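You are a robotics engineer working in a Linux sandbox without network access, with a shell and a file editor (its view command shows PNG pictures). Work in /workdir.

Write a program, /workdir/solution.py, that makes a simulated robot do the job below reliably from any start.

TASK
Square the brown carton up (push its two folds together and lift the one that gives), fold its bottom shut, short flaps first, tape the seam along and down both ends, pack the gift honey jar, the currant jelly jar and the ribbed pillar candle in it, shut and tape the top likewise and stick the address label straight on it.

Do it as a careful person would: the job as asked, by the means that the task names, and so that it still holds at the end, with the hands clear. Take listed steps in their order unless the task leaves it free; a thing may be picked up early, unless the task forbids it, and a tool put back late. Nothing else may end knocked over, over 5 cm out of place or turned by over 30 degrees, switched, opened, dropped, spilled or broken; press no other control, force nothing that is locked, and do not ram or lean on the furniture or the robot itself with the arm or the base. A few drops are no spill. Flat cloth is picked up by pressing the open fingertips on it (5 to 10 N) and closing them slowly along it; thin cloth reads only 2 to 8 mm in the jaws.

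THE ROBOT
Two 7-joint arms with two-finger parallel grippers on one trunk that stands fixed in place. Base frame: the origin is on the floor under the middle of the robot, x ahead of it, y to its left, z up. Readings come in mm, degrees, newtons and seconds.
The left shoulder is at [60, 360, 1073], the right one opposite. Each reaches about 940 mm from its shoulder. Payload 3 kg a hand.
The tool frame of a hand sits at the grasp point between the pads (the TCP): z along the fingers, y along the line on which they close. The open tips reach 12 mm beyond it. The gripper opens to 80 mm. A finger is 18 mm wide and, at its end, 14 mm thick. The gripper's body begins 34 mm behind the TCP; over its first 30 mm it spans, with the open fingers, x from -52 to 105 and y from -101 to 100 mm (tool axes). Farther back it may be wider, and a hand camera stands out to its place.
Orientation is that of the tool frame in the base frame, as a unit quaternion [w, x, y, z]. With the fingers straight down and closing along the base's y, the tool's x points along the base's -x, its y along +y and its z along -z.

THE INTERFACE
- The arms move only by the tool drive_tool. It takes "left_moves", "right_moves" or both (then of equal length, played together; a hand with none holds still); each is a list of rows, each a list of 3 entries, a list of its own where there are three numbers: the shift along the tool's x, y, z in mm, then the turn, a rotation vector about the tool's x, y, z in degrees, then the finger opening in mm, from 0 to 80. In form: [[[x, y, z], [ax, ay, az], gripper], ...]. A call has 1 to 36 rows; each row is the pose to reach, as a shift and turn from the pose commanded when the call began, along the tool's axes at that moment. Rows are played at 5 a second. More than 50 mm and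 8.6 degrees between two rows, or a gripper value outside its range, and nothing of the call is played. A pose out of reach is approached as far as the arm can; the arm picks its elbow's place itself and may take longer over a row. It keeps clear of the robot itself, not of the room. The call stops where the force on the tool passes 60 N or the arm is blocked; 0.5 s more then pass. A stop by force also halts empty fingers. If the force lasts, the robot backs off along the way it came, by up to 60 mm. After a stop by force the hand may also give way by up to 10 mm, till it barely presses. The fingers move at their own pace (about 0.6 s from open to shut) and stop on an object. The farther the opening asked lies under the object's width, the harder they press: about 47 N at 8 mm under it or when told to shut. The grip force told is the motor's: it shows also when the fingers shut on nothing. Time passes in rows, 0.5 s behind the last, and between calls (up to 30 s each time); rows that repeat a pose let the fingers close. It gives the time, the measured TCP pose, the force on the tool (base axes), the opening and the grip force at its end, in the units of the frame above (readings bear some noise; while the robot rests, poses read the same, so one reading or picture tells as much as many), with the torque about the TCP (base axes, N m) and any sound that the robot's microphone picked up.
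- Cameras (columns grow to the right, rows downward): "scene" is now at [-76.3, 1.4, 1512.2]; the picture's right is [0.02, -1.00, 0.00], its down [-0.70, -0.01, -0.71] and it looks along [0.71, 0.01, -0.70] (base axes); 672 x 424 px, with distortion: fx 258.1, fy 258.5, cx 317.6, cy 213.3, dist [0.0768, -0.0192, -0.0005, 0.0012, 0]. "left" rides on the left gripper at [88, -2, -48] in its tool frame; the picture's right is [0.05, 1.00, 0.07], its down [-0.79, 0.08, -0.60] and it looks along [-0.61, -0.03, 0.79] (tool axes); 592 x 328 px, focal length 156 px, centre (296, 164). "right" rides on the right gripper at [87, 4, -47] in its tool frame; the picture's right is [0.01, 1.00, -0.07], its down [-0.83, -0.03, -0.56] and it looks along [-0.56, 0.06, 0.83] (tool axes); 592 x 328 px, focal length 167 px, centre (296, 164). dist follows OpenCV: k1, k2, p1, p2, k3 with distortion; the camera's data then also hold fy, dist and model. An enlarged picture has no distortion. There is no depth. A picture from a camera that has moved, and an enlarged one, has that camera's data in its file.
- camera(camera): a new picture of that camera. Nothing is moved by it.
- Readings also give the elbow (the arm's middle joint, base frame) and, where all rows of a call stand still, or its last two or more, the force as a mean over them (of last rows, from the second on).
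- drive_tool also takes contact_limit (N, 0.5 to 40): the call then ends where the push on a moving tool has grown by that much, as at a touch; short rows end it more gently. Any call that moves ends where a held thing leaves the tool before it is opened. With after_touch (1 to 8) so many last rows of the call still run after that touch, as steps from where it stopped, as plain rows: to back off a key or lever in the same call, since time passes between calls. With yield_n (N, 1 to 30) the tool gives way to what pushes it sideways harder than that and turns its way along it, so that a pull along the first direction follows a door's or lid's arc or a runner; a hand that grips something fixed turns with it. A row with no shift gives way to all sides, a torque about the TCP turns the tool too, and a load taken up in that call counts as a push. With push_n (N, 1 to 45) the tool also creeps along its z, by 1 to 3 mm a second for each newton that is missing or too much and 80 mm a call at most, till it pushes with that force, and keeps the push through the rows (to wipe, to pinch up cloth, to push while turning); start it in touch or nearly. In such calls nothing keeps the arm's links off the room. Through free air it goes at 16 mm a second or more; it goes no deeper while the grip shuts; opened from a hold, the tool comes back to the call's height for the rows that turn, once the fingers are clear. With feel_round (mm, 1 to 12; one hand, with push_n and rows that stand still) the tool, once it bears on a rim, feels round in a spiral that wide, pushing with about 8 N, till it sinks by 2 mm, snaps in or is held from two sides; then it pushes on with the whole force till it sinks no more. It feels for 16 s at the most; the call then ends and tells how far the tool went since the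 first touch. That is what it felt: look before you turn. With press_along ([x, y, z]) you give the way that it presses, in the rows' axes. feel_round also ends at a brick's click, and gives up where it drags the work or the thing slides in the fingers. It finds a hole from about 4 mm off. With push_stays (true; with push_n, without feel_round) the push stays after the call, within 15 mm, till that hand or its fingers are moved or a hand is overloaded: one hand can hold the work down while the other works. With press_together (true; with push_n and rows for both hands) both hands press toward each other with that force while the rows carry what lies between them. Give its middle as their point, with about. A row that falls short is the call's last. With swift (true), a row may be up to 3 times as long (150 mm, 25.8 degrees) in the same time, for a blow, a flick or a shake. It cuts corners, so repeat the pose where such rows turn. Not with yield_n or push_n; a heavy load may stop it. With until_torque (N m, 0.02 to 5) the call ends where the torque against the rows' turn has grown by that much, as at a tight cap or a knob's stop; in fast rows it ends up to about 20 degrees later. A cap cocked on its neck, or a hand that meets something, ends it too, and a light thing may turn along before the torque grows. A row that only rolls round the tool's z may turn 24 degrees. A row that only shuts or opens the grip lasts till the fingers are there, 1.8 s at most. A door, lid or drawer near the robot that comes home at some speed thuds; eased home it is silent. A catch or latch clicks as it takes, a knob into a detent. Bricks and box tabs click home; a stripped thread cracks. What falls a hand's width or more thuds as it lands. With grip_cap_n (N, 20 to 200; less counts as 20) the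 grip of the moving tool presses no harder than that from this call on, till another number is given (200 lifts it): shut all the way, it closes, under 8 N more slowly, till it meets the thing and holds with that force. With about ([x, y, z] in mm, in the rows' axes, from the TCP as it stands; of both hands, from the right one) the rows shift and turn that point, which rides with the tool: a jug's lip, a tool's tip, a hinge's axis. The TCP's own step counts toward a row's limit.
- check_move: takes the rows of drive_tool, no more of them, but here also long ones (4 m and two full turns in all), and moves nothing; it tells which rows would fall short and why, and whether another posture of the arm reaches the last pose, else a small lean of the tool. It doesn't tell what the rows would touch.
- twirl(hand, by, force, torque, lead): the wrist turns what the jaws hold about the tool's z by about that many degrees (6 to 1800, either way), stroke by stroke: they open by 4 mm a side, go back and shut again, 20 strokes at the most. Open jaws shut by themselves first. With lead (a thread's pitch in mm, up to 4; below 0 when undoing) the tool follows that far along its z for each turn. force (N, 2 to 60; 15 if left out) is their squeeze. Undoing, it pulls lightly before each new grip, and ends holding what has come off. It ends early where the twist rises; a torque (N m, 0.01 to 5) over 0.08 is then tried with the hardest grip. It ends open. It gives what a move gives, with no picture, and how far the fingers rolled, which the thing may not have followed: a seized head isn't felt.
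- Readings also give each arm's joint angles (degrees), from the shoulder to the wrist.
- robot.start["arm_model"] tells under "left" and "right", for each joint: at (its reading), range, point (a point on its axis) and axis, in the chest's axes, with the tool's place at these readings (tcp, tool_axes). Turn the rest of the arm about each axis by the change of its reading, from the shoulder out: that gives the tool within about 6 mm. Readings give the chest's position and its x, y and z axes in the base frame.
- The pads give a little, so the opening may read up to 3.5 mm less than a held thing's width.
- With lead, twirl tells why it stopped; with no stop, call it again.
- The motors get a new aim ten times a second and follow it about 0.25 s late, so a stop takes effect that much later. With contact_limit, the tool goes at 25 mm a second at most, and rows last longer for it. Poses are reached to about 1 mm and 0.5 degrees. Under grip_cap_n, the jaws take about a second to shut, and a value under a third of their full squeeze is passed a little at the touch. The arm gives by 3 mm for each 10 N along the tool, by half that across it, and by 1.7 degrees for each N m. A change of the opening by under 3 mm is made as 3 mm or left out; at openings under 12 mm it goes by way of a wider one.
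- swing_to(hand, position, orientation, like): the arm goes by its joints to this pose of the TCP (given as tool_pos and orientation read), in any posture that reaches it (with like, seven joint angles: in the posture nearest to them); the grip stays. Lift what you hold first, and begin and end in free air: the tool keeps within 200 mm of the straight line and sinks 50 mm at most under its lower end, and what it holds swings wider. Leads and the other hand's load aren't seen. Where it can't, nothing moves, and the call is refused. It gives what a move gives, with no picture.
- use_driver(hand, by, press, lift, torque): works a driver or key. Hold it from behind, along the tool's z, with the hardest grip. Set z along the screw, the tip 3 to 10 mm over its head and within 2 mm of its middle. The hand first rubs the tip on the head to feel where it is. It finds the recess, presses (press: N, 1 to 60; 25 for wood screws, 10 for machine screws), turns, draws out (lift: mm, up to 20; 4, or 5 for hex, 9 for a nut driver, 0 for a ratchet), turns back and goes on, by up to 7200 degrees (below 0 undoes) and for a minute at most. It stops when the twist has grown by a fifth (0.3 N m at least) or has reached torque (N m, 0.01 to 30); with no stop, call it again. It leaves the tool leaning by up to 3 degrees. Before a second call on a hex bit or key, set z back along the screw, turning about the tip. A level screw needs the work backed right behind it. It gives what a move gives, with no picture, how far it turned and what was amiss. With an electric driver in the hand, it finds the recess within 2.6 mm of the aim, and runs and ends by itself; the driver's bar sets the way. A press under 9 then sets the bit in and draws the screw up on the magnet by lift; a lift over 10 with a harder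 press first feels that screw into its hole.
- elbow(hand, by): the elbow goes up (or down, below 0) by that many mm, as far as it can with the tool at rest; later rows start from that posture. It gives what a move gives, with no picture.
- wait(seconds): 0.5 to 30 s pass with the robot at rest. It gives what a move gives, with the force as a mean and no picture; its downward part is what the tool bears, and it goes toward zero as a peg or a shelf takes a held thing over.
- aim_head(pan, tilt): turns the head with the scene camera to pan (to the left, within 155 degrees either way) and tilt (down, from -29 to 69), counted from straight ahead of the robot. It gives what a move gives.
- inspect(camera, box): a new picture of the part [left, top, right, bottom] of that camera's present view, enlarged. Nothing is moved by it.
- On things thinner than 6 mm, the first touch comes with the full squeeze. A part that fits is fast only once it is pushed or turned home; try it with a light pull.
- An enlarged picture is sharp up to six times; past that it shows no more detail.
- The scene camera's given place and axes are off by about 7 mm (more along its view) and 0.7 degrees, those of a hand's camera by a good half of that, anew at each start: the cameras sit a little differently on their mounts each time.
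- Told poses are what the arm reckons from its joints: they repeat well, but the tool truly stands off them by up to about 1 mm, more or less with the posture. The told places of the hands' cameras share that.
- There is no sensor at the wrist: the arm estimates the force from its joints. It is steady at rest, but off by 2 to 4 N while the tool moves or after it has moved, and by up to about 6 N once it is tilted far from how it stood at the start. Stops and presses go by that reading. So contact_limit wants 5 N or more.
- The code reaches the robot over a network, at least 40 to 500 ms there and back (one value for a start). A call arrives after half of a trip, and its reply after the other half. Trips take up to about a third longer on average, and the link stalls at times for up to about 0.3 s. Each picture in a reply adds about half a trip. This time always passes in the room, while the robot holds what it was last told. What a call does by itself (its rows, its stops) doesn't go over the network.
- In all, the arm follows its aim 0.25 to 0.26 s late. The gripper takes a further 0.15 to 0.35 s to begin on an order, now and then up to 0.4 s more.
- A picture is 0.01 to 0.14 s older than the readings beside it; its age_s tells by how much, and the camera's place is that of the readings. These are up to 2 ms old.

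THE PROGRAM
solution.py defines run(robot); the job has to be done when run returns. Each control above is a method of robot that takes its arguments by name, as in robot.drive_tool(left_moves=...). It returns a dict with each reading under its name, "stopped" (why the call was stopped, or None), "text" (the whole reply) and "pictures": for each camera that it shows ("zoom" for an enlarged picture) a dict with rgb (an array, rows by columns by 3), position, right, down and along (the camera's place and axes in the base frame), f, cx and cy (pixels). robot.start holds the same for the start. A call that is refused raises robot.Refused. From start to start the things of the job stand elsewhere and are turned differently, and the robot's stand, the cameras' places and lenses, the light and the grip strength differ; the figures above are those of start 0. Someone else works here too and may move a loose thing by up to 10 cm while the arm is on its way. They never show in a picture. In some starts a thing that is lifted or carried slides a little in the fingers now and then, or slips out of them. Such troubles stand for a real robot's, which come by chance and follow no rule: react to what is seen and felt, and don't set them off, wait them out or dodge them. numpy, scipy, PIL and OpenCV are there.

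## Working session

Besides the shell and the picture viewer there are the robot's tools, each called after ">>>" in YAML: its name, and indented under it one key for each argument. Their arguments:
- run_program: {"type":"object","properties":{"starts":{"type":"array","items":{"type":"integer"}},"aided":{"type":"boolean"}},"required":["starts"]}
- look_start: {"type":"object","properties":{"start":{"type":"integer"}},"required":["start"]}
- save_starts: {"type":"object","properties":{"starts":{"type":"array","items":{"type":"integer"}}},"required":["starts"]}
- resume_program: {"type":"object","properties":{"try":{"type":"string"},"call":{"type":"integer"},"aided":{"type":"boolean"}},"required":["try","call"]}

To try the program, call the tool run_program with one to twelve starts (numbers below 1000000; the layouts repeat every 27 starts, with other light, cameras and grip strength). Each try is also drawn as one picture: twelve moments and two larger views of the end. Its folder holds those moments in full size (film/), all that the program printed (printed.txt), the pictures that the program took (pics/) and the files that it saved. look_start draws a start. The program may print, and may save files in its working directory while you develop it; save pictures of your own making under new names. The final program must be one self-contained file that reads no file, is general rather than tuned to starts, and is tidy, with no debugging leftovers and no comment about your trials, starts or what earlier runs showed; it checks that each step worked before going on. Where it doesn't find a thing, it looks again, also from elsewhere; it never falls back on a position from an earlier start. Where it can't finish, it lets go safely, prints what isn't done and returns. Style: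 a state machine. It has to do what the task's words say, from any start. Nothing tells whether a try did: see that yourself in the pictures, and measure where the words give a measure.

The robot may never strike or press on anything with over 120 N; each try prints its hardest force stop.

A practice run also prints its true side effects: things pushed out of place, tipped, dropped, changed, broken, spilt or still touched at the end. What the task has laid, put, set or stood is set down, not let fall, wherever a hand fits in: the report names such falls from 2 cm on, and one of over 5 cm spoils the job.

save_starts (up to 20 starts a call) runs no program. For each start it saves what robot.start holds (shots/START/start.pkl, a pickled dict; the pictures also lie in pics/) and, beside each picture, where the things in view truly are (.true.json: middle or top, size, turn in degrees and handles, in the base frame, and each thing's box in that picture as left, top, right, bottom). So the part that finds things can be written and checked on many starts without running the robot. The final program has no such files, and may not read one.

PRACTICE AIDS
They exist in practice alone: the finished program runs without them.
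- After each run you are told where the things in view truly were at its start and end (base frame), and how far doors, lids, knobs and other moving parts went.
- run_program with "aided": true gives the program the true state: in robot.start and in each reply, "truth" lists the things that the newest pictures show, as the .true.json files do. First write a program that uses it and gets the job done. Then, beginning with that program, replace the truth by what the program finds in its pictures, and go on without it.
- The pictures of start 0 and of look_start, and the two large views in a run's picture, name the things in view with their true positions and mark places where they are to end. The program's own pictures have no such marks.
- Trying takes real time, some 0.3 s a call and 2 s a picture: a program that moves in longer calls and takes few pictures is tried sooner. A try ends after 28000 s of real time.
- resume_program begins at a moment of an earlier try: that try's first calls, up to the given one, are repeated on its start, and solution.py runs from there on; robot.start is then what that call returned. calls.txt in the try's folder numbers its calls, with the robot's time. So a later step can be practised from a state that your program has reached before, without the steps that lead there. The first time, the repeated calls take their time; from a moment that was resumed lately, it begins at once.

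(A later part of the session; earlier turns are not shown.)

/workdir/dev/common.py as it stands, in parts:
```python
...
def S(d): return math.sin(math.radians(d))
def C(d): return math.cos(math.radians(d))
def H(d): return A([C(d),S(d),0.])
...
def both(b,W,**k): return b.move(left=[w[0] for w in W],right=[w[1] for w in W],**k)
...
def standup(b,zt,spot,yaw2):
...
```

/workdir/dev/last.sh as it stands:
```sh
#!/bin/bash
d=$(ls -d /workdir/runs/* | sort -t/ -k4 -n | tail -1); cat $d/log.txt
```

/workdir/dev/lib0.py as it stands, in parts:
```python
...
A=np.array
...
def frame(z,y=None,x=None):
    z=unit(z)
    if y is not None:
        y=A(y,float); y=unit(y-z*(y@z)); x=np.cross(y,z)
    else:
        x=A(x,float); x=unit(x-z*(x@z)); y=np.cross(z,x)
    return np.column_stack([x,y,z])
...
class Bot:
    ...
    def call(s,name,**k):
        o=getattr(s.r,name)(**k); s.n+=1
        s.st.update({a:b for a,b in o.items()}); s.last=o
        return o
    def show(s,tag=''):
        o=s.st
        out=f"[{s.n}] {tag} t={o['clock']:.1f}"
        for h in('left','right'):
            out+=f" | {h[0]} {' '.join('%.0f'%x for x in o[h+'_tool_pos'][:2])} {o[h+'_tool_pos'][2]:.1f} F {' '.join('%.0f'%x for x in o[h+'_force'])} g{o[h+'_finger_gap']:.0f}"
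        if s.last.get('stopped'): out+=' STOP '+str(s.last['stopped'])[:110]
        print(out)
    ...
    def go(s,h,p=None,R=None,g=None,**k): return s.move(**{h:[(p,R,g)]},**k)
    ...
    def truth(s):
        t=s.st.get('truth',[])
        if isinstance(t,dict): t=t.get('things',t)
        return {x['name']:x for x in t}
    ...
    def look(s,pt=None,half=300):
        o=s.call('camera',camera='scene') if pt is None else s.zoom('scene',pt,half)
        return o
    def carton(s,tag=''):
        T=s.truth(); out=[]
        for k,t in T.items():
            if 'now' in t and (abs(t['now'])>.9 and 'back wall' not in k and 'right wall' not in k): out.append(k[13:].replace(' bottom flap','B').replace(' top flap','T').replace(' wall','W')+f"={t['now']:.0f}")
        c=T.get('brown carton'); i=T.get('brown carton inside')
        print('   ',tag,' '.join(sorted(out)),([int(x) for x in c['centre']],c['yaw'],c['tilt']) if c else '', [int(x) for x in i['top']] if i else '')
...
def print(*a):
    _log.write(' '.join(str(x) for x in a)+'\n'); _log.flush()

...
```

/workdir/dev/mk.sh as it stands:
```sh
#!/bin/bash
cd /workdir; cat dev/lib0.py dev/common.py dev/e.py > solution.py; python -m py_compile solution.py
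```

View /tmp/m.png

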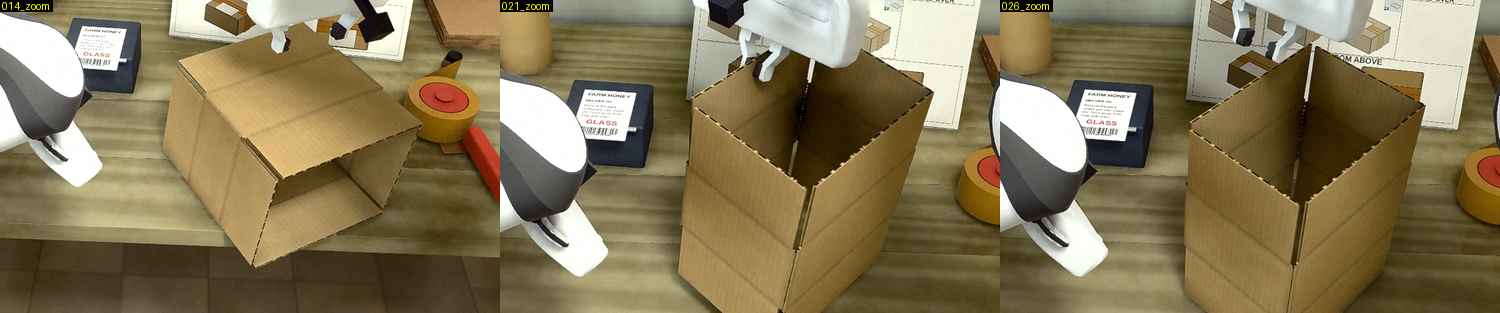

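```bash
cd /workdir
cat >> dev/common.py <<'EOF'
def stand(b):
    """centre (wall mid height), u of an upright tube from the truth"""
    T=b.truth(); c=T['brown carton inside']; u=H(c['yaw']); return A(c['top'],float),u,np.cross(Z,u)
def flap_pose(hinge,out,al,r,side,lean=0,g=0):
    """fingertip on a flap folded by al (>0 inward); side +1: on its outer face, -1: inner"""
    d=Z*C(al)-out*S(al); n=(out*C(al)+Z*S(al))*side
    R=frame(-Z*C(lean)-out*S(lean),x=out)
    pt=hinge+d*r+n*(3.7 if side>0 else 0)
    return pt-R@A([-9*side,0,12]),R,g
EOF
cat > dev/e.py <<'EOF'
def run(robot):
    b=Bot(robot); zt=731; b.call('camera',camera='scene'); b.grip['left']=40
    p,R=b.cmd['left']; b.go('left',p+A([0,80,80]))
    standup(b,zt,(650,-60),-45)
    c,u,v=stand(b); c[2]=zt+128+48; sk=u*163*C(83)/2; print(c)
    def P(al,r=60,dz=0):
        W=[flap_pose(c+sk+v*79.6,v,al,r,-1),flap_pose(c-sk-v*79.6,-v,al,r,-1)]
        return [(p+Z*dz,R,g) for p,R,g in W]
    both(b,[P(8,60,120)]); b.show('above'); b.look(c,300)
    both(b,[P(8)],step=20)
    last=0
    for mx in(30,60,90,120):
        for al in range(last+15,mx+1,15) if last==0 else (mx-15,mx):
            both(b,[P(-a) for a in np.linspace(last*0,al,4)[1:]] if al==mx-15 else [P(-al)],step=10,hold=2); b.show(al); b.carton()
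        if mx==90: b.look(c,300)
        both(b,[P(-a) for a in np.linspace(mx,-4,6)[1:]],step=15,hold=1); b.carton('rest'); last=mx
    both(b,[P(8,60,120)]); b.look(c,300)
EOF
dev/mk.sh
```

```text
(no output)
```

>>> resume_program:
  try: "031_start9"
  call: 9
  aided: true

```text
start 9: the program ran to its end; ended at 85 s after 30 calls; force stops 2, the hardest at 93 N; side effects: none; picture: runs/032_start9/film.png
truly, at the start (base frame, mm): gift honey jar middle [807.0, 313.0, 765.0], turned -30.0 degrees; brown carton inside top [646.0, -42.0, 814.0], turned -86.0 degrees; currant jelly jar middle [709.0, 159.0, 765.0], turned -72.0 degrees; ribbed pillar candle middle [638.0, 315.0, 760.0], turned -141.0 degrees; address label middle [903.0, 125.0, 805.0], turned -94.0 degrees; brown carton front bottom flap middle [599.0, -45.0, 732.0], turned to 0.0 degrees (shut 90.0, open 0.0); brown carton left bottom flap middle [601.0, -15.0, 739.0], turned to 0.0 degrees (shut 90.0, open 0.0); brown carton back bottom flap middle [611.0, -205.0, 741.0], turned to 0.0 degrees (shut 90.0, open 0.0); brown carton left wall middle [686.0, -9.0, 739.0], turned to 2.0 degrees (shut 90.0, open 0.0); brown carton back wall middle [699.0, -198.0, 741.0], turned to 178.0 degrees (shut 90.0, open 0.0); brown carton left top flap middle [770.0, -3.0, 739.0], turned to 0.0 degrees (shut 90.0, open 0.0); brown carton front top flap middle [776.0, -32.0, 732.0], turned to 0.0 degrees (shut 90.0, open 0.0); brown carton back top flap middle [788.0, -192.0, 741.0], turned to 0.0 degrees (shut 90.0, open 0.0); parcel string ball middle [789.0, 449.0, 760.0], turned -117.0 degrees
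truly, at the end (base frame, mm): brown carton middle [596.0, -116.0, 859.0], turned -38.0 degrees; gift honey jar middle [807.0, 313.0, 765.0], turned -30.0 degrees; brown carton inside top [645.0, -51.0, 901.0], turned -38.0 degrees; currant jelly jar middle [709.0, 159.0, 765.0], turned -72.0 degrees; ribbed pillar candle middle [638.0, 315.0, 760.0], turned -141.0 degrees; address label middle [903.0, 125.0, 805.0], turned -94.0 degrees; brown carton back bottom flap middle [730.0, 35.0, 920.0], turned to -72.4 degrees (shut 90.0, open 0.0); brown carton left bottom flap middle [563.0, 12.0, 944.0], turned to 0.0 degrees (shut 90.0, open 0.0); brown carton front bottom flap middle [572.0, -147.0, 919.0], turned to -72.6 degrees (shut 90.0, open 0.0); brown carton right bottom flap middle [739.0, -124.0, 944.0], turned to -0.0 degrees (shut 90.0, open 0.0); brown carton back wall middle [706.0, 4.0, 859.0], turned to 95.2 degrees (shut 90.0, open 0.0); brown carton left wall middle [563.0, 12.0, 859.0], turned to 84.8 degrees (shut 90.0, open 0.0); brown carton right wall middle [740.0, -124.0, 859.0], turned to 84.8 degrees (shut 90.0, open 0.0); brown carton back top flap middle [706.0, 4.0, 770.0], turned to 0.3 degrees (shut 90.0, open 0.0); brown carton front top flap middle [596.0, -116.0, 770.0], turned to 0.1 degrees (shut 90.0, open 0.0); brown carton left top flap middle [563.0, 12.0, 774.0], turned to 0.0 degrees (shut 90.0, open 0.0)
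truly, parts that move: brown carton front bottom flap turns from 90 (shut) to 0 (open) degrees: 0 at the start, -137.4 to 0.2 on the way, -72.6 at the end; brown carton left bottom flap turns from 90 (shut) to 0 (open) degrees: 0 at the start, 0 to 0 on the way, 0 at the end; brown carton back bottom flap turns from 90 (shut) to 0 (open) degrees: 0 at the start, -137.7 to 0 on the way, -72.4 at the end; brown carton left wall turns from 90 (shut) to 0 (open) degrees: 2 at the start, 2 to 135 on the way, 84.8 at the end; brown carton back wall turns from 90 (shut) to 0 (open) degrees: 178 at the start, 45 to 178 on the way, 95.2 at the end; brown carton left top flap turns from 90 (shut) to 0 (open) degrees: 0 at the start, 0 to 0 on the way, 0 at the end; brown carton front top flap turns from 90 (shut) to 0 (open) degrees: 0 at the start, -0.3 to 0.2 on the way, 0.1 at the end; brown carton back top flap turns from 90 (shut) to 0 (open) degrees: 0 at the start, 0 to 0.5 on the way, 0.3 at the end
```

```bash
cd /workdir && dev/last.sh | tail -n +10 | cut -c1-200 && python dev/mont.py -c 3 -w 500 last3
```

```text
     leftW=83 ([578, -103, 860], -45.0, 90) [636, -46, 902]
     leftW=83 ([578, -103, 859], -45.0, 90) [636, -45, 901]
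[636. -45. 907.]
[13] above t=53.2 | l 624 44 1078.8 F -0 -2 -1 g0 | r 640 -81 1080.4 F -1 -0 -1 g0 STOP stopped in row 11 (left hand): the force on the tool passed its limit at 93 N (the readings are from after the
[16] 15 t=58.6 | l 702 10 975.6 F -3 -3 -1 g0 | r 567 -96 976.7 F 3 5 1 g0
     backB=-12 frontB=-13 leftW=85 ([592, -112, 859], -37.0, 90) [640, -47, 901]
[17] 30 t=60.1 | l 712 20 971.2 F -4 -2 4 g0 | r 558 -107 971.7 F 4 5 3 g0
     backB=-26 frontB=-25 leftW=84 ([600, -119, 859], -33.0, 90) [645, -50, 901]
    rest backB=-10 frontB=-9 leftW=84 ([604, -119, 859], -30.0, 90) [645, -49, 901]
[19] 45 t=64.2 | l 721 30 962.7 F -4 -3 4 g0 | r 550 -117 963.5 F 4 3 5 g0
     backB=-42 frontB=-41 leftW=78 ([598, -115, 859], -30.0, 90) [639, -44, 901]
[20] 60 t=65.7 | l 728 39 950.2 F -2 1 5 g0 | r 544 -124 951.3 F 3 1 6 g0
     backB=-59 frontB=-57 leftW=78 ([598, -114, 859], -31.0, 90) [639, -44, 901]
    rest backB=-28 frontB=-27 leftW=78 ([600, -115, 859], -29.0, 90) [639, -44, 901]
[22] 75 t=70.7 | l 732 43 935.4 F -4 -2 4 g0 | r 539 -128 936.1 F 5 4 5 g0
     backB=-75 frontB=-74 leftW=77 ([596, -113, 859], -31.0, 90) [639, -43, 901]
[23] 90 t=72.2 | l 733 44 921.2 F -3 -0 6 g0 | r 538 -130 921.3 F 2 3 6 g0
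     backB=-90 frontB=-90 leftW=77 ([596, -113, 859], -31.0, 90) [639, -43, 901]
    rest backB=-46 frontB=-46 leftW=77 ([597, -114, 859], -31.0, 90) [638, -43, 901]
[26] 105 t=79.0 | l 731 42 907.2 F -0 -2 9 g0 | r 540 -128 907.4 F 2 3 8 g0
     backB=-114 frontB=-112 leftW=77 ([596, -112, 859], -32.0, 90) [639, -43, 901]
[27] 120 t=80.5 | l 728 40 891.4 F 2 1 6 g0 | r 543 -125 891.5 F -1 1 7 g0
     backB=-138 frontB=-137 leftW=77 ([596, -113, 859], -32.0, 90) [639, -43, 901]
    rest backB=-72 frontB=-73 leftW=85 ([596, -116, 859], -38.0, 90) [645, -51, 901]
/workdir/runs/032_start9 (1500, 313) ['033_zoom.png', '046_zoom.png', '054_zoom.png']
```

View /tmp/m.png

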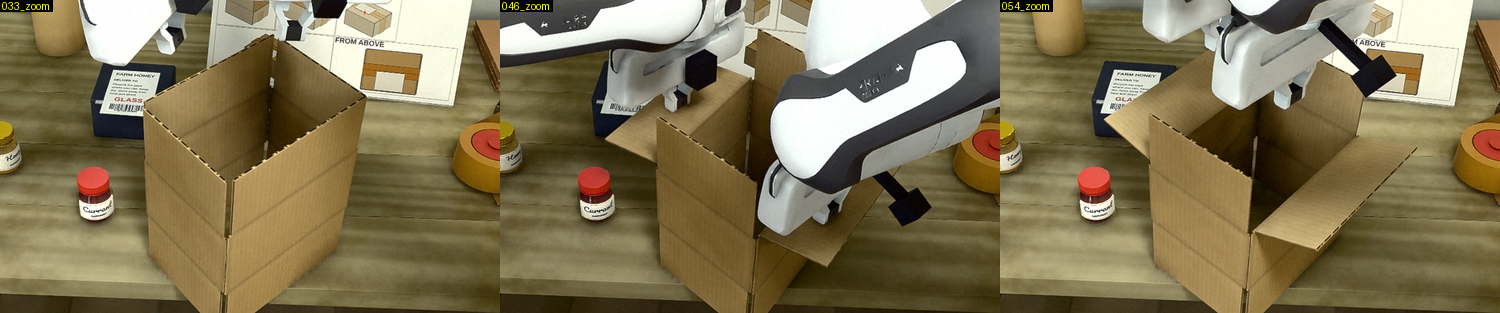

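```bash
cd /workdir; ls; cat dev/lib0.py dev/common.py
```

```text
__pycache__
dev
log.txt
pics
runs
shots
solution.py
start0
import numpy as np, json, math, pickle
from scipy.spatial.transform import Rotation as Rot
A=np.array
def unit(v):
    v=A(v,float); return v/np.linalg.norm(v)
def rot(axis,deg): return Rot.from_rotvec(unit(axis)*math.radians(deg)).as_matrix()
def Rz(d): return rot([0,0,1],d)
def frame(z,y=None,x=None):
    z=unit(z)
    if y is not None:
        y=A(y,float); y=unit(y-z*(y@z)); x=np.cross(y,z)
    else:
        x=A(x,float); x=unit(x-z*(x@z)); y=np.cross(z,x)
    return np.column_stack([x,y,z])
DOWN=frame([0,0,-1],[0,1,0])
def q2R(q): return Rot.from_quat([q[1],q[2],q[3],q[0]]).as_matrix()
def R2q(R):
    q=Rot.from_matrix(R).as_quat(); return [float(q[3]),float(q[0]),float(q[1]),float(q[2])]
def rvec(R): return np.degrees(Rot.from_matrix(R).as_rotvec())
def fromrv(v): return Rot.from_rotvec(np.radians(v)).as_matrix()
class Bot:
    def __init__(s,robot):
        s.r=robot; s.st=dict(robot.start); s.cmd={}; s.grip={}; s.n=0
        for h in('left','right'):
            s.sync(h); s.grip[h]=min(80.,max(0.,s.st[h+'_finger_gap']))
    def pose(s,h): return A(s.st[h+'_tool_pos'],float),q2R(s.st[h+'_orientation'])
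    def force(s,h): return A(s.st[h+'_force'],float)
    def gap(s,h): return s.st[h+'_finger_gap']
    def sync(s,h): s.cmd[h]=s.pose(h)
    def call(s,name,**k):
        o=getattr(s.r,name)(**k); s.n+=1
        s.st.update({a:b for a,b in o.items()}); s.last=o
        return o
    def show(s,tag=''):
        o=s.st
        out=f"[{s.n}] {tag} t={o['clock']:.1f}"
        for h in('left','right'):
            out+=f" | {h[0]} {' '.join('%.0f'%x for x in o[h+'_tool_pos'][:2])} {o[h+'_tool_pos'][2]:.1f} F {' '.join('%.0f'%x for x in o[h+'_force'])} g{o[h+'_finger_gap']:.0f}"
        if s.last.get('stopped'): out+=' STOP '+str(s.last['stopped'])[:110]
        print(out)
    def rows(s,h,poses):
        p0,R0=s.cmd[h]
        return [[[float(x) for x in R0.T@(p-p0)],[float(x) for x in rvec(R0.T@R)],float(g)] for p,R,g in poses]
    def move(s,left=None,right=None,step=40.,turn=7.5,hold=0,**k):
        """left/right: list of (p,R,g) waypoints (None keeps)."""
        W={h:w for h,w in(('left',left),('right',right)) if w is not None}
        n=max(len(w) for w in W.values())
        cur={h:(s.cmd[h][0],s.cmd[h][1],s.grip[h]) for h in W}; out={h:[] for h in W}
        for i in range(n):
            nx={}; m=1
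            for h,w in W.items():
                t=w[min(i,len(w)-1)]; t=tuple(t)+(None,)*(3-len(t))
                t=tuple(c if a is None else a for a,c in zip(t,cur[h])); t=(A(t[0],float),t[1],t[2]); nx[h]=t
                m=max(m,math.ceil(np.linalg.norm(t[0]-cur[h][0])/step-1e-6),math.ceil(np.linalg.norm(rvec(cur[h][1].T@t[1]))/turn-1e-6))
            for h in W:
                a,b=cur[h],nx[h]; v=rvec(a[1].T@b[1])
                for j in range(1,m+1): out[h].append((a[0]+(b[0]-a[0])*j/m,a[1]@fromrv(v*j/m),b[2]))
            cur=nx
        for h in W: out[h]+= [out[h][-1]]*hold
        N=len(out[h]); i=0
        while i<N:
            j=min(N,i+20 if N-i>36 else N)
            while any(np.linalg.norm(rvec(s.cmd[h][1].T@out[h][q][1]))>170 for h in W for q in range(i,j)): j-=1
            o=s.call('drive_tool',**{h+'_moves':s.rows(h,out[h][i:j]) for h in W},**k)
            if o['stopped']:
                for h in W: s.sync(h); s.grip[h]=out[h][i][2]
                return o
            for h in W: s.cmd[h]=out[h][j-1][:2]; s.grip[h]=out[h][j-1][2]
            i=j
        return o
    def go(s,h,p=None,R=None,g=None,**k): return s.move(**{h:[(p,R,g)]},**k)
    def swing(s,h,p,R,like=None):
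        k={} if like is None else {'like':[float(x) for x in like]}
        o=s.call('swing_to',hand=h,position=[float(x) for x in p],orientation=R2q(R),**k); s.sync(h); return o
    def truth(s):
        t=s.st.get('truth',[])
        if isinstance(t,dict): t=t.get('things',t)
        return {x['name']:x for x in t}
    def caminfo(s,h):
        if not hasattr(s,'ci'): s.ci={}
        if h not in s.ci:
            o=s.r.start
            if h not in o.get('pictures',{}): o=s.call('camera',camera=h); P=o['pictures'][h]; o=s.st
            else: P=o['pictures'][h]
            s.ci[h]=(P,None if h=='scene' else (A(o[h+'_tool_pos'],float),q2R(o[h+'_orientation'])))
        return s.ci[h]
    def mount(s,h):
        P,(p,R)=s.caminfo(h)
        return R.T@(P['position']-p), R.T@np.column_stack([P['right'],P['down'],P['along']])
    def campose(s,h,eye,target,xdir):
        """tool pose which puts the hand camera at eye looking at target, tool x roughly along xdir"""
        t,C=s.mount(h); z=unit(A(target,float)-eye); F=frame(z,x=xdir); G=frame(C[:,2],x=[1,0,0])
        R=F@G.T; return A(eye,float)-R@t,R
    def zoom(s,cam,pt,half):
        if cam=='scene': P=s.caminfo('scene')[0]; c=P['position']; C=np.column_stack([P['right'],P['down'],P['along']]); W,H=672,424
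        else:
            t,C=s.mount(cam); p,R=s.pose(cam); c=p+R@t; C=R@C; P=s.caminfo(cam)[0]; W,H=592,328
        q=C.T@(A(pt,float)-c); u=P['cx']+P['f']*q[0]/q[2]; v=P['cy']+P['f']*q[1]/q[2]; w=P['f']*half/q[2]; hh=w*H/W
        box=[max(0,u-w),max(0,v-hh),min(W,u+w),min(H,v+hh)]
        return s.call('inspect',camera=cam,box=[int(x) for x in box])['pictures']['zoom']
    def look(s,pt=None,half=300):
        o=s.call('camera',camera='scene') if pt is None else s.zoom('scene',pt,half)
        return o
    def carton(s,tag=''):
        T=s.truth(); out=[]
        for k,t in T.items():
            if 'now' in t and (abs(t['now'])>.9 and 'back wall' not in k and 'right wall' not in k): out.append(k[13:].replace(' bottom flap','B').replace(' top flap','T').replace(' wall','W')+f"={t['now']:.0f}")
        c=T.get('brown carton'); i=T.get('brown carton inside')
        print('   ',tag,' '.join(sorted(out)),([int(x) for x in c['centre']],c['yaw'],c['tilt']) if c else '', [int(x) for x in i['top']] if i else '')
_log=open('log.txt','w')
def print(*a):
    _log.write(' '.join(str(x) for x in a)+'\n'); _log.flush()

Z=A([0,0,1.])
def S(d): return math.sin(math.radians(d))
def C(d): return math.cos(math.radians(d))

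Z=A([0,0,1.])
def S(d): return math.sin(math.radians(d))
def C(d): return math.cos(math.radians(d))
def H(d): return A([C(d),S(d),0.])
def clamp(c,u,rho,half,tau=33,g=30):
    """poses (left,right); rho>0 leans the hands' backs toward +v"""
    v=np.cross(Z,u); r=Z*C(rho)+v*S(rho); out=[]
    for sg in(-1,1):
        i=-sg*u; R=frame(i*C(tau)-r*S(tau),x=-(r*C(tau)+i*S(tau)))
        out.append((c-i*half-R@A([-9,0,12]),R,g))
    return out
def both(b,W,**k): return b.move(left=[w[0] for w in W],right=[w[1] for w in W],**k)
def things(b):
    for k,t in b.truth().items():
        if 'flap' not in k and 'wall' not in k: print('   ',k,{a:x for a,x in t.items() if a not in('name','box','picture')})
def geo(b,zt):
    c=b.truth()['brown carton inside']
    u=H(c['yaw']); v=np.cross(Z,u); c0=A(c['top'])+42*v; c0[2]=zt
    return u,v,c0
def square(b,zt,spot,yaw1):
    u0,v0,c0=geo(b,zt); yaw0=math.degrees(math.atan2(u0[1],u0[0])); hr=9.5
    def left(u,pt,tl):
        R=frame(-Z*C(tl)+u*S(tl),x=-u); return pt+Z*18*max(0,S(tl))-R@A([-9,0,12]),R,40
    def right(u,pt,al):
        R=frame(-Z*C(al)-u*S(al),y=-u); return pt-R@A([0,-40,12]),R,80
    u=u0; L=c0-110*u; F=c0+270*u
    pl=L-u*15+Z*.2; pr=F+u*12+Z*hr
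    b.move(left=[left(u,pl+Z*h,8) for h in(200,30,0)],right=[right(u,pr+Z*h,9) for h in(200,30,0)])
    b.move(left=[left(u,L+u*4,8)],right=[right(u,F-u*5+Z*hr,9)],step=5,hold=2); b.show()
    c1=A([spot[0],spot[1],zt])
    def pose(th):
        k=np.interp(th,[30,100],[0,1]); u=H(yaw0+(yaw1-yaw0)*k); L=c0+(c1-c0)*k-110*u
        pre=np.interp(th,[10,40],[11,3]); back=max(0,5-81*C(th)/S(th))
        return left(u,L+u*(pre*.5-back),np.interp(th,[30,70],[8,33])),right(u,L+u*(220+160*C(th)-pre*.5)+Z*(np.interp(th,[2,30,60,90],[hr-5.6,1,-1,-4])+160*S(th)),np.interp(th,[30,70],[9,5.7]))
    for seq in((5,10,15,20,30),(40,50,60,70,80),(90,100,108)):
        both(b,[pose(th) for th in seq],step=12,hold=1); b.show(seq[-1]); b.carton()
    u=H(yaw1); p,R=b.cmd['left']; b.move(left=[(p-u*30+Z*10,),(p-u*100+Z*200,)])
    Hh=c1+u*108.5
    def top(th,dz): return right(u,Hh+u*160*C(min(th,128))+Z*(160*S(th)-1+dz),5.7)
    b.move(right=[top(th,-4) for th in(113,120,127,133)],step=10)
    for i in range(2):
        b.move(right=[top(141,-4)],step=3,contact_limit=14); b.show(); b.carton()
        b.move(right=[top(th,0) for th in (130,120,110,100,90)]+[top(90,30),top(90,80)],step=10,hold=1); b.carton('released'); break
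def standup(b,zt,spot,yaw2):
    u,v,c0=geo(b,zt); T=b.truth(); th=T['brown carton left wall']['now'] if 'brown carton left wall' in T else 85
    e=c0+u*163*C(th)-v*130+Z*(2+163*S(th)); R0=frame(Rz(20)@v,y=Z); p0=e+v*12
    b.move(right=[(p0-R0[:,2]*70+Z*120,R0,40),(p0-R0[:,2]*45,R0,40)]); b.show('pre'); print(b.st['right_joint angles'])
    b.go('right',p0,step=15); b.go('right',g=0,hold=4,grip_cap_n=25); b.show('pinch'); b.carton(); print(b.st['right_grasp_force'])
    u2=H(yaw2); v2=np.cross(Z,u2); p2=A([spot[0],spot[1],zt+260-12])+v2*81.5
    yaw=math.degrees(math.atan2(u[1],u[0])); W=[]
    for t in np.linspace(0,1,13)[1:]:
        a=90*t; p=p0+(p2-p0)*t; p[2]=zt+248*S(a)+165*C(a)+np.interp(t,[0,.2,1],[10,45,30])
        W.append((p,Rz((yaw2-yaw)*t)@rot(u,-a)@R0,0))
    b.move(right=W,hold=2); b.show('up'); b.carton(); b.look(p2-Z*100,300); print(b.st['right_joint angles'])
    b.go('right',p2,step=6,hold=1); b.show('down'); b.carton()
    b.go('right',g=30,hold=3); b.go('right',p2+Z*60); b.carton(); b.look(p2-Z*100,300)
def gunframe(s,psi):
    X=-Z*C(psi)-s*S(psi); Y=-s*C(psi)+Z*S(psi); return np.column_stack([X,Y,np.cross(X,Y)])
ROLLER=A([142,-54,0.])
def gunstate(b):
    t=b.truth().get('red tape gun')
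    if t: print('    gun',t['centre'],t['yaw'],t['tilt'],t.get('handles'))
    for k,t in b.truth().items():
        if 'tape' in k and 'gun' not in k: print('   ',t)
def stand(b):
    """centre (wall mid height), u of an upright tube from the truth"""
    T=b.truth(); c=T['brown carton inside']; u=H(c['yaw']); return A(c['top'],float),u,np.cross(Z,u)
def flap_pose(hinge,out,al,r,side,lean=0,g=0):
    """fingertip on a flap folded by al (>0 inward); side +1: on its outer face, -1: inner"""
    d=Z*C(al)-out*S(al); n=(out*C(al)+Z*S(al))*side
    R=frame(-Z*C(lean)-out*S(lean),x=out)
    pt=hinge+d*r+n*(3.7 if side>0 else 0)
    return pt-R@A([-9*side,0,12]),R,g
```

```bash
cd /workdir; cat dev/e.py; cat dev/mk.sh dev/last.sh dev/mont.py; cat dev/kin.py; cat dev/reach2.py
```

```text
def run(robot):
    b=Bot(robot); zt=731; b.call('camera',camera='scene'); b.grip['left']=40
    p,R=b.cmd['left']; b.go('left',p+A([0,80,80]))
    standup(b,zt,(650,-60),-45)
    c,u,v=stand(b); c[2]=zt+128+48; sk=u*163*C(83)/2; print(c)
    def P(al,r=60,dz=0):
        W=[flap_pose(c+sk+v*79.6,v,al,r,-1),flap_pose(c-sk-v*79.6,-v,al,r,-1)]
        return [(p+Z*dz,R,g) for p,R,g in W]
    both(b,[P(8,60,120)]); b.show('above'); b.look(c,300)
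    both(b,[P(8)],step=20)
    last=0
    for mx in(30,60,90,120):
        for al in range(last+15,mx+1,15) if last==0 else (mx-15,mx):
            both(b,[P(-a) for a in np.linspace(last*0,al,4)[1:]] if al==mx-15 else [P(-al)],step=10,hold=2); b.show(al); b.carton()
        if mx==90: b.look(c,300)
        both(b,[P(-a) for a in np.linspace(mx,-4,6)[1:]],step=15,hold=1); b.carton('rest'); last=mx
    both(b,[P(8,60,120)]); b.look(c,300)
#!/bin/bash
cd /workdir; cat dev/lib0.py dev/common.py dev/e.py > solution.py; python -m py_compile solution.py
#!/bin/bash
d=$(ls -d /workdir/runs/* | sort -t/ -k4 -n | tail -1); cat $d/log.txt
#!/usr/bin/env python3
"""mont.py [-c cols] [-w width] files/ids... -> /tmp/m.png (ids are picture numbers in the latest run)"""
import sys,glob,os
from PIL import Image,ImageDraw
a=sys.argv[1:]; cols=2; w=672; run=sorted(glob.glob('/workdir/runs/*'),key=lambda s:int(os.path.basename(s).split('_')[0]))[-1]; out='/tmp/m.png'
while a and a[0].startswith('-'):
    if a[0]=='-c': cols=int(a[1])
    if a[0]=='-w': w=int(a[1])
    if a[0]=='-o': out=a[1]
    if a[0]=='-r': run=glob.glob('/workdir/runs/%03d_*'%int(a[1]))[0]
    a=a[2:]
fs=[]
allp=sorted(glob.glob(run+'/pics/*.png'),key=lambda s:int(os.path.basename(s).split('_')[0]))
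for x in a:
    if x=='all': fs+=[f for f in allp if not os.path.basename(f).startswith('000')]
    elif x.startswith('last'): fs+=allp[-int(x[4:]):]
    elif x.isdigit(): fs+=sorted(glob.glob(run+'/pics/%03d_*.png'%int(x)))
    elif os.path.exists(x): fs.append(x)
    else: fs+=sorted(glob.glob(run+'/'+x))
ims=[]
for f in fs:
    im=Image.open(f).convert('RGB'); im=im.resize((w,int(im.height*w/im.width)),Image.LANCZOS)
    d=ImageDraw.Draw(im); t=os.path.basename(f)[:-4]; d.rectangle([0,0,6*len(t)+4,11],fill='black'); d.text((2,0),t,fill='yellow'); ims.append(im)
rows=[ims[i:i+cols] for i in range(0,len(ims),cols)]
M=Image.new('RGB',(w*min(cols,len(ims)),sum(max(i.height for i in r) for r in rows))); y=0
for r in rows:
    for k,i in enumerate(r): M.paste(i,(k*w,y))
    y+=max(i.height for i in r)
M.save(out); print(run,M.size,[os.path.basename(f) for f in fs])
import numpy as np,pickle,sys
sys.path.insert(0,'/workdir/dev')
from lib0 import *
class Kin:
    def __init__(s,m,chest):
        s.at=A(m['at']); s.lim=A(m['range']); s.pt=A(m['point'])+chest; s.ax=A([unit(a) for a in m['axis']]); s.tcp=A(m['tcp'])+chest
        U,_,V=np.linalg.svd(A(m['tool_axes']).T); s.R=U@V
    def fk(s,q):
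        Rs=Rot.from_rotvec(s.ax*np.radians(q-s.at)[:,None]).as_matrix()
        R=np.eye(3);t=np.zeros(3);P=[];Z=[]
        for i in range(7):
            P.append(R@s.pt[i]+t);Z.append(R@s.ax[i]); t=t+R@(s.pt[i]-Rs[i]@s.pt[i]); R=R@Rs[i]
        return R@s.tcp+t,R@s.R,A(P),A(Z)
    def ik(s,p,R,q,it=60,margin=3):
        q=A(q,float).copy()
        for _ in range(it):
            c,C,P,Z=s.fk(q); e=np.r_[p-c,300*Rot.from_matrix(R@C.T).as_rotvec()]
            if np.linalg.norm(e)<.3: break
            J=np.vstack([np.cross(Z,c-P).T,300*Z.T]); w=np.ones(7)
            for _ in range(3):
                Jw=J*w; d=np.degrees(w*(Jw.T@np.linalg.solve(Jw@Jw.T+200*np.eye(6),e)))
                d*=min(1,15/np.abs(d).max()); bad=((q+d<s.lim[:,0]+margin)|(q+d>s.lim[:,1]-margin))&(w>0)
                if not bad.any(): break
                w[bad]=0
            q=np.clip(q+d,s.lim[:,0]+margin,s.lim[:,1]-margin)
        return q,np.linalg.norm(e)
st=pickle.load(open('/workdir/shots/1/start.pkl','rb'))
K={h:Kin(st['arm_model'][h],A(st['chest position'])) for h in('left','right')}
def best(h,p,R,n=8,seed=0):
    k=K[h]; rng=np.random.default_rng(seed); out=[]
    for i in range(n):
        q0=k.at if i==0 else k.at+rng.normal(0,1,7)*[40,30,50,30,70,40,80]
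        q,e=k.ik(A(p,float),R,np.clip(q0,k.lim[:,0]+5,k.lim[:,1]-5))
        if e<1: out.append(q)
    return out
if __name__=='__main__':
    np.set_printoptions(suppress=True,precision=0,linewidth=200)
    print(K['right'].fk(np.zeros(7))[2])
    for name,R,z in(('down',DOWN,750),('down',DOWN,850),('down',DOWN,1000)):
        print(name,z)
        for y in(-360,-160,40,240):
            xs=[x for x in range(300,1000,20) if K['right'].ik(A([x,y,z]),R,K['right'].at)[1]<1]
            print(y,xs[:1],xs[-1:])
import sys; sys.path.insert(0,'/workdir/dev')
from kin import *
import builtins,warnings; print=builtins.print; warnings.simplefilter('ignore')
np.set_printoptions(suppress=True,precision=0,linewidth=200)
exec(open('/workdir/dev/common.py').read())
def margin(h,W,n=10):
    k=K[h]; bm=-99; bq=None
    for q in best(h,*W[0],n=n):
        m=99; qq=q
        for p,R in W:
            qq,e=k.ik(p,R,qq); m=min(m,-e if e>1 else min((qq-k.lim[:,0]).min(),(k.lim[:,1]-qq).min(),qq[3]-30))
        if m>bm: bm=m; bq=(q,qq)
    return round(bm),bq
if __name__=='__main__':
  zt=740
  for yaw in(-90,-60):
    u=H(yaw); v=np.cross(Z,u); c=A([690,-150,zt])
    for name,p0,R0 in [('long g%d s%d'%(g,s),c-v*118+Z*160,frame(Rz(g)@v,y=Z*s)) for g in(0,25) for s in(1,-1)]+[('short p%d s%d'%(pt,s),c-v*115+u*111+Z*100,frame(v*C(pt)-Z*S(pt),y=u*s)) for pt in(20,30,40) for s in(1,-1)]:
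        W=[(p0+(Z*130+v*100)*t,rot(u,-90*t)@R0) for t in np.linspace(0,1,7)]
        print(yaw,name,*margin('right',W))
  u=H(-90); v=np.cross(Z,u); c=A([690,-100,zt])
  for lean in(35,45):
   for s in(1,-1):
    for h,sg in(('left',-1),('right',1)):
        p0=c-v*70+u*sg*105+Z*130; R0=frame(v*C(lean)-u*sg*S(lean),x=Z*s)
        W=[(p0+(Z*40+v*70)*t,rot(u,-90*t)@R0) for t in np.linspace(0,1,7)]
        print('cradle',lean,s,h,*margin(h,W))
```

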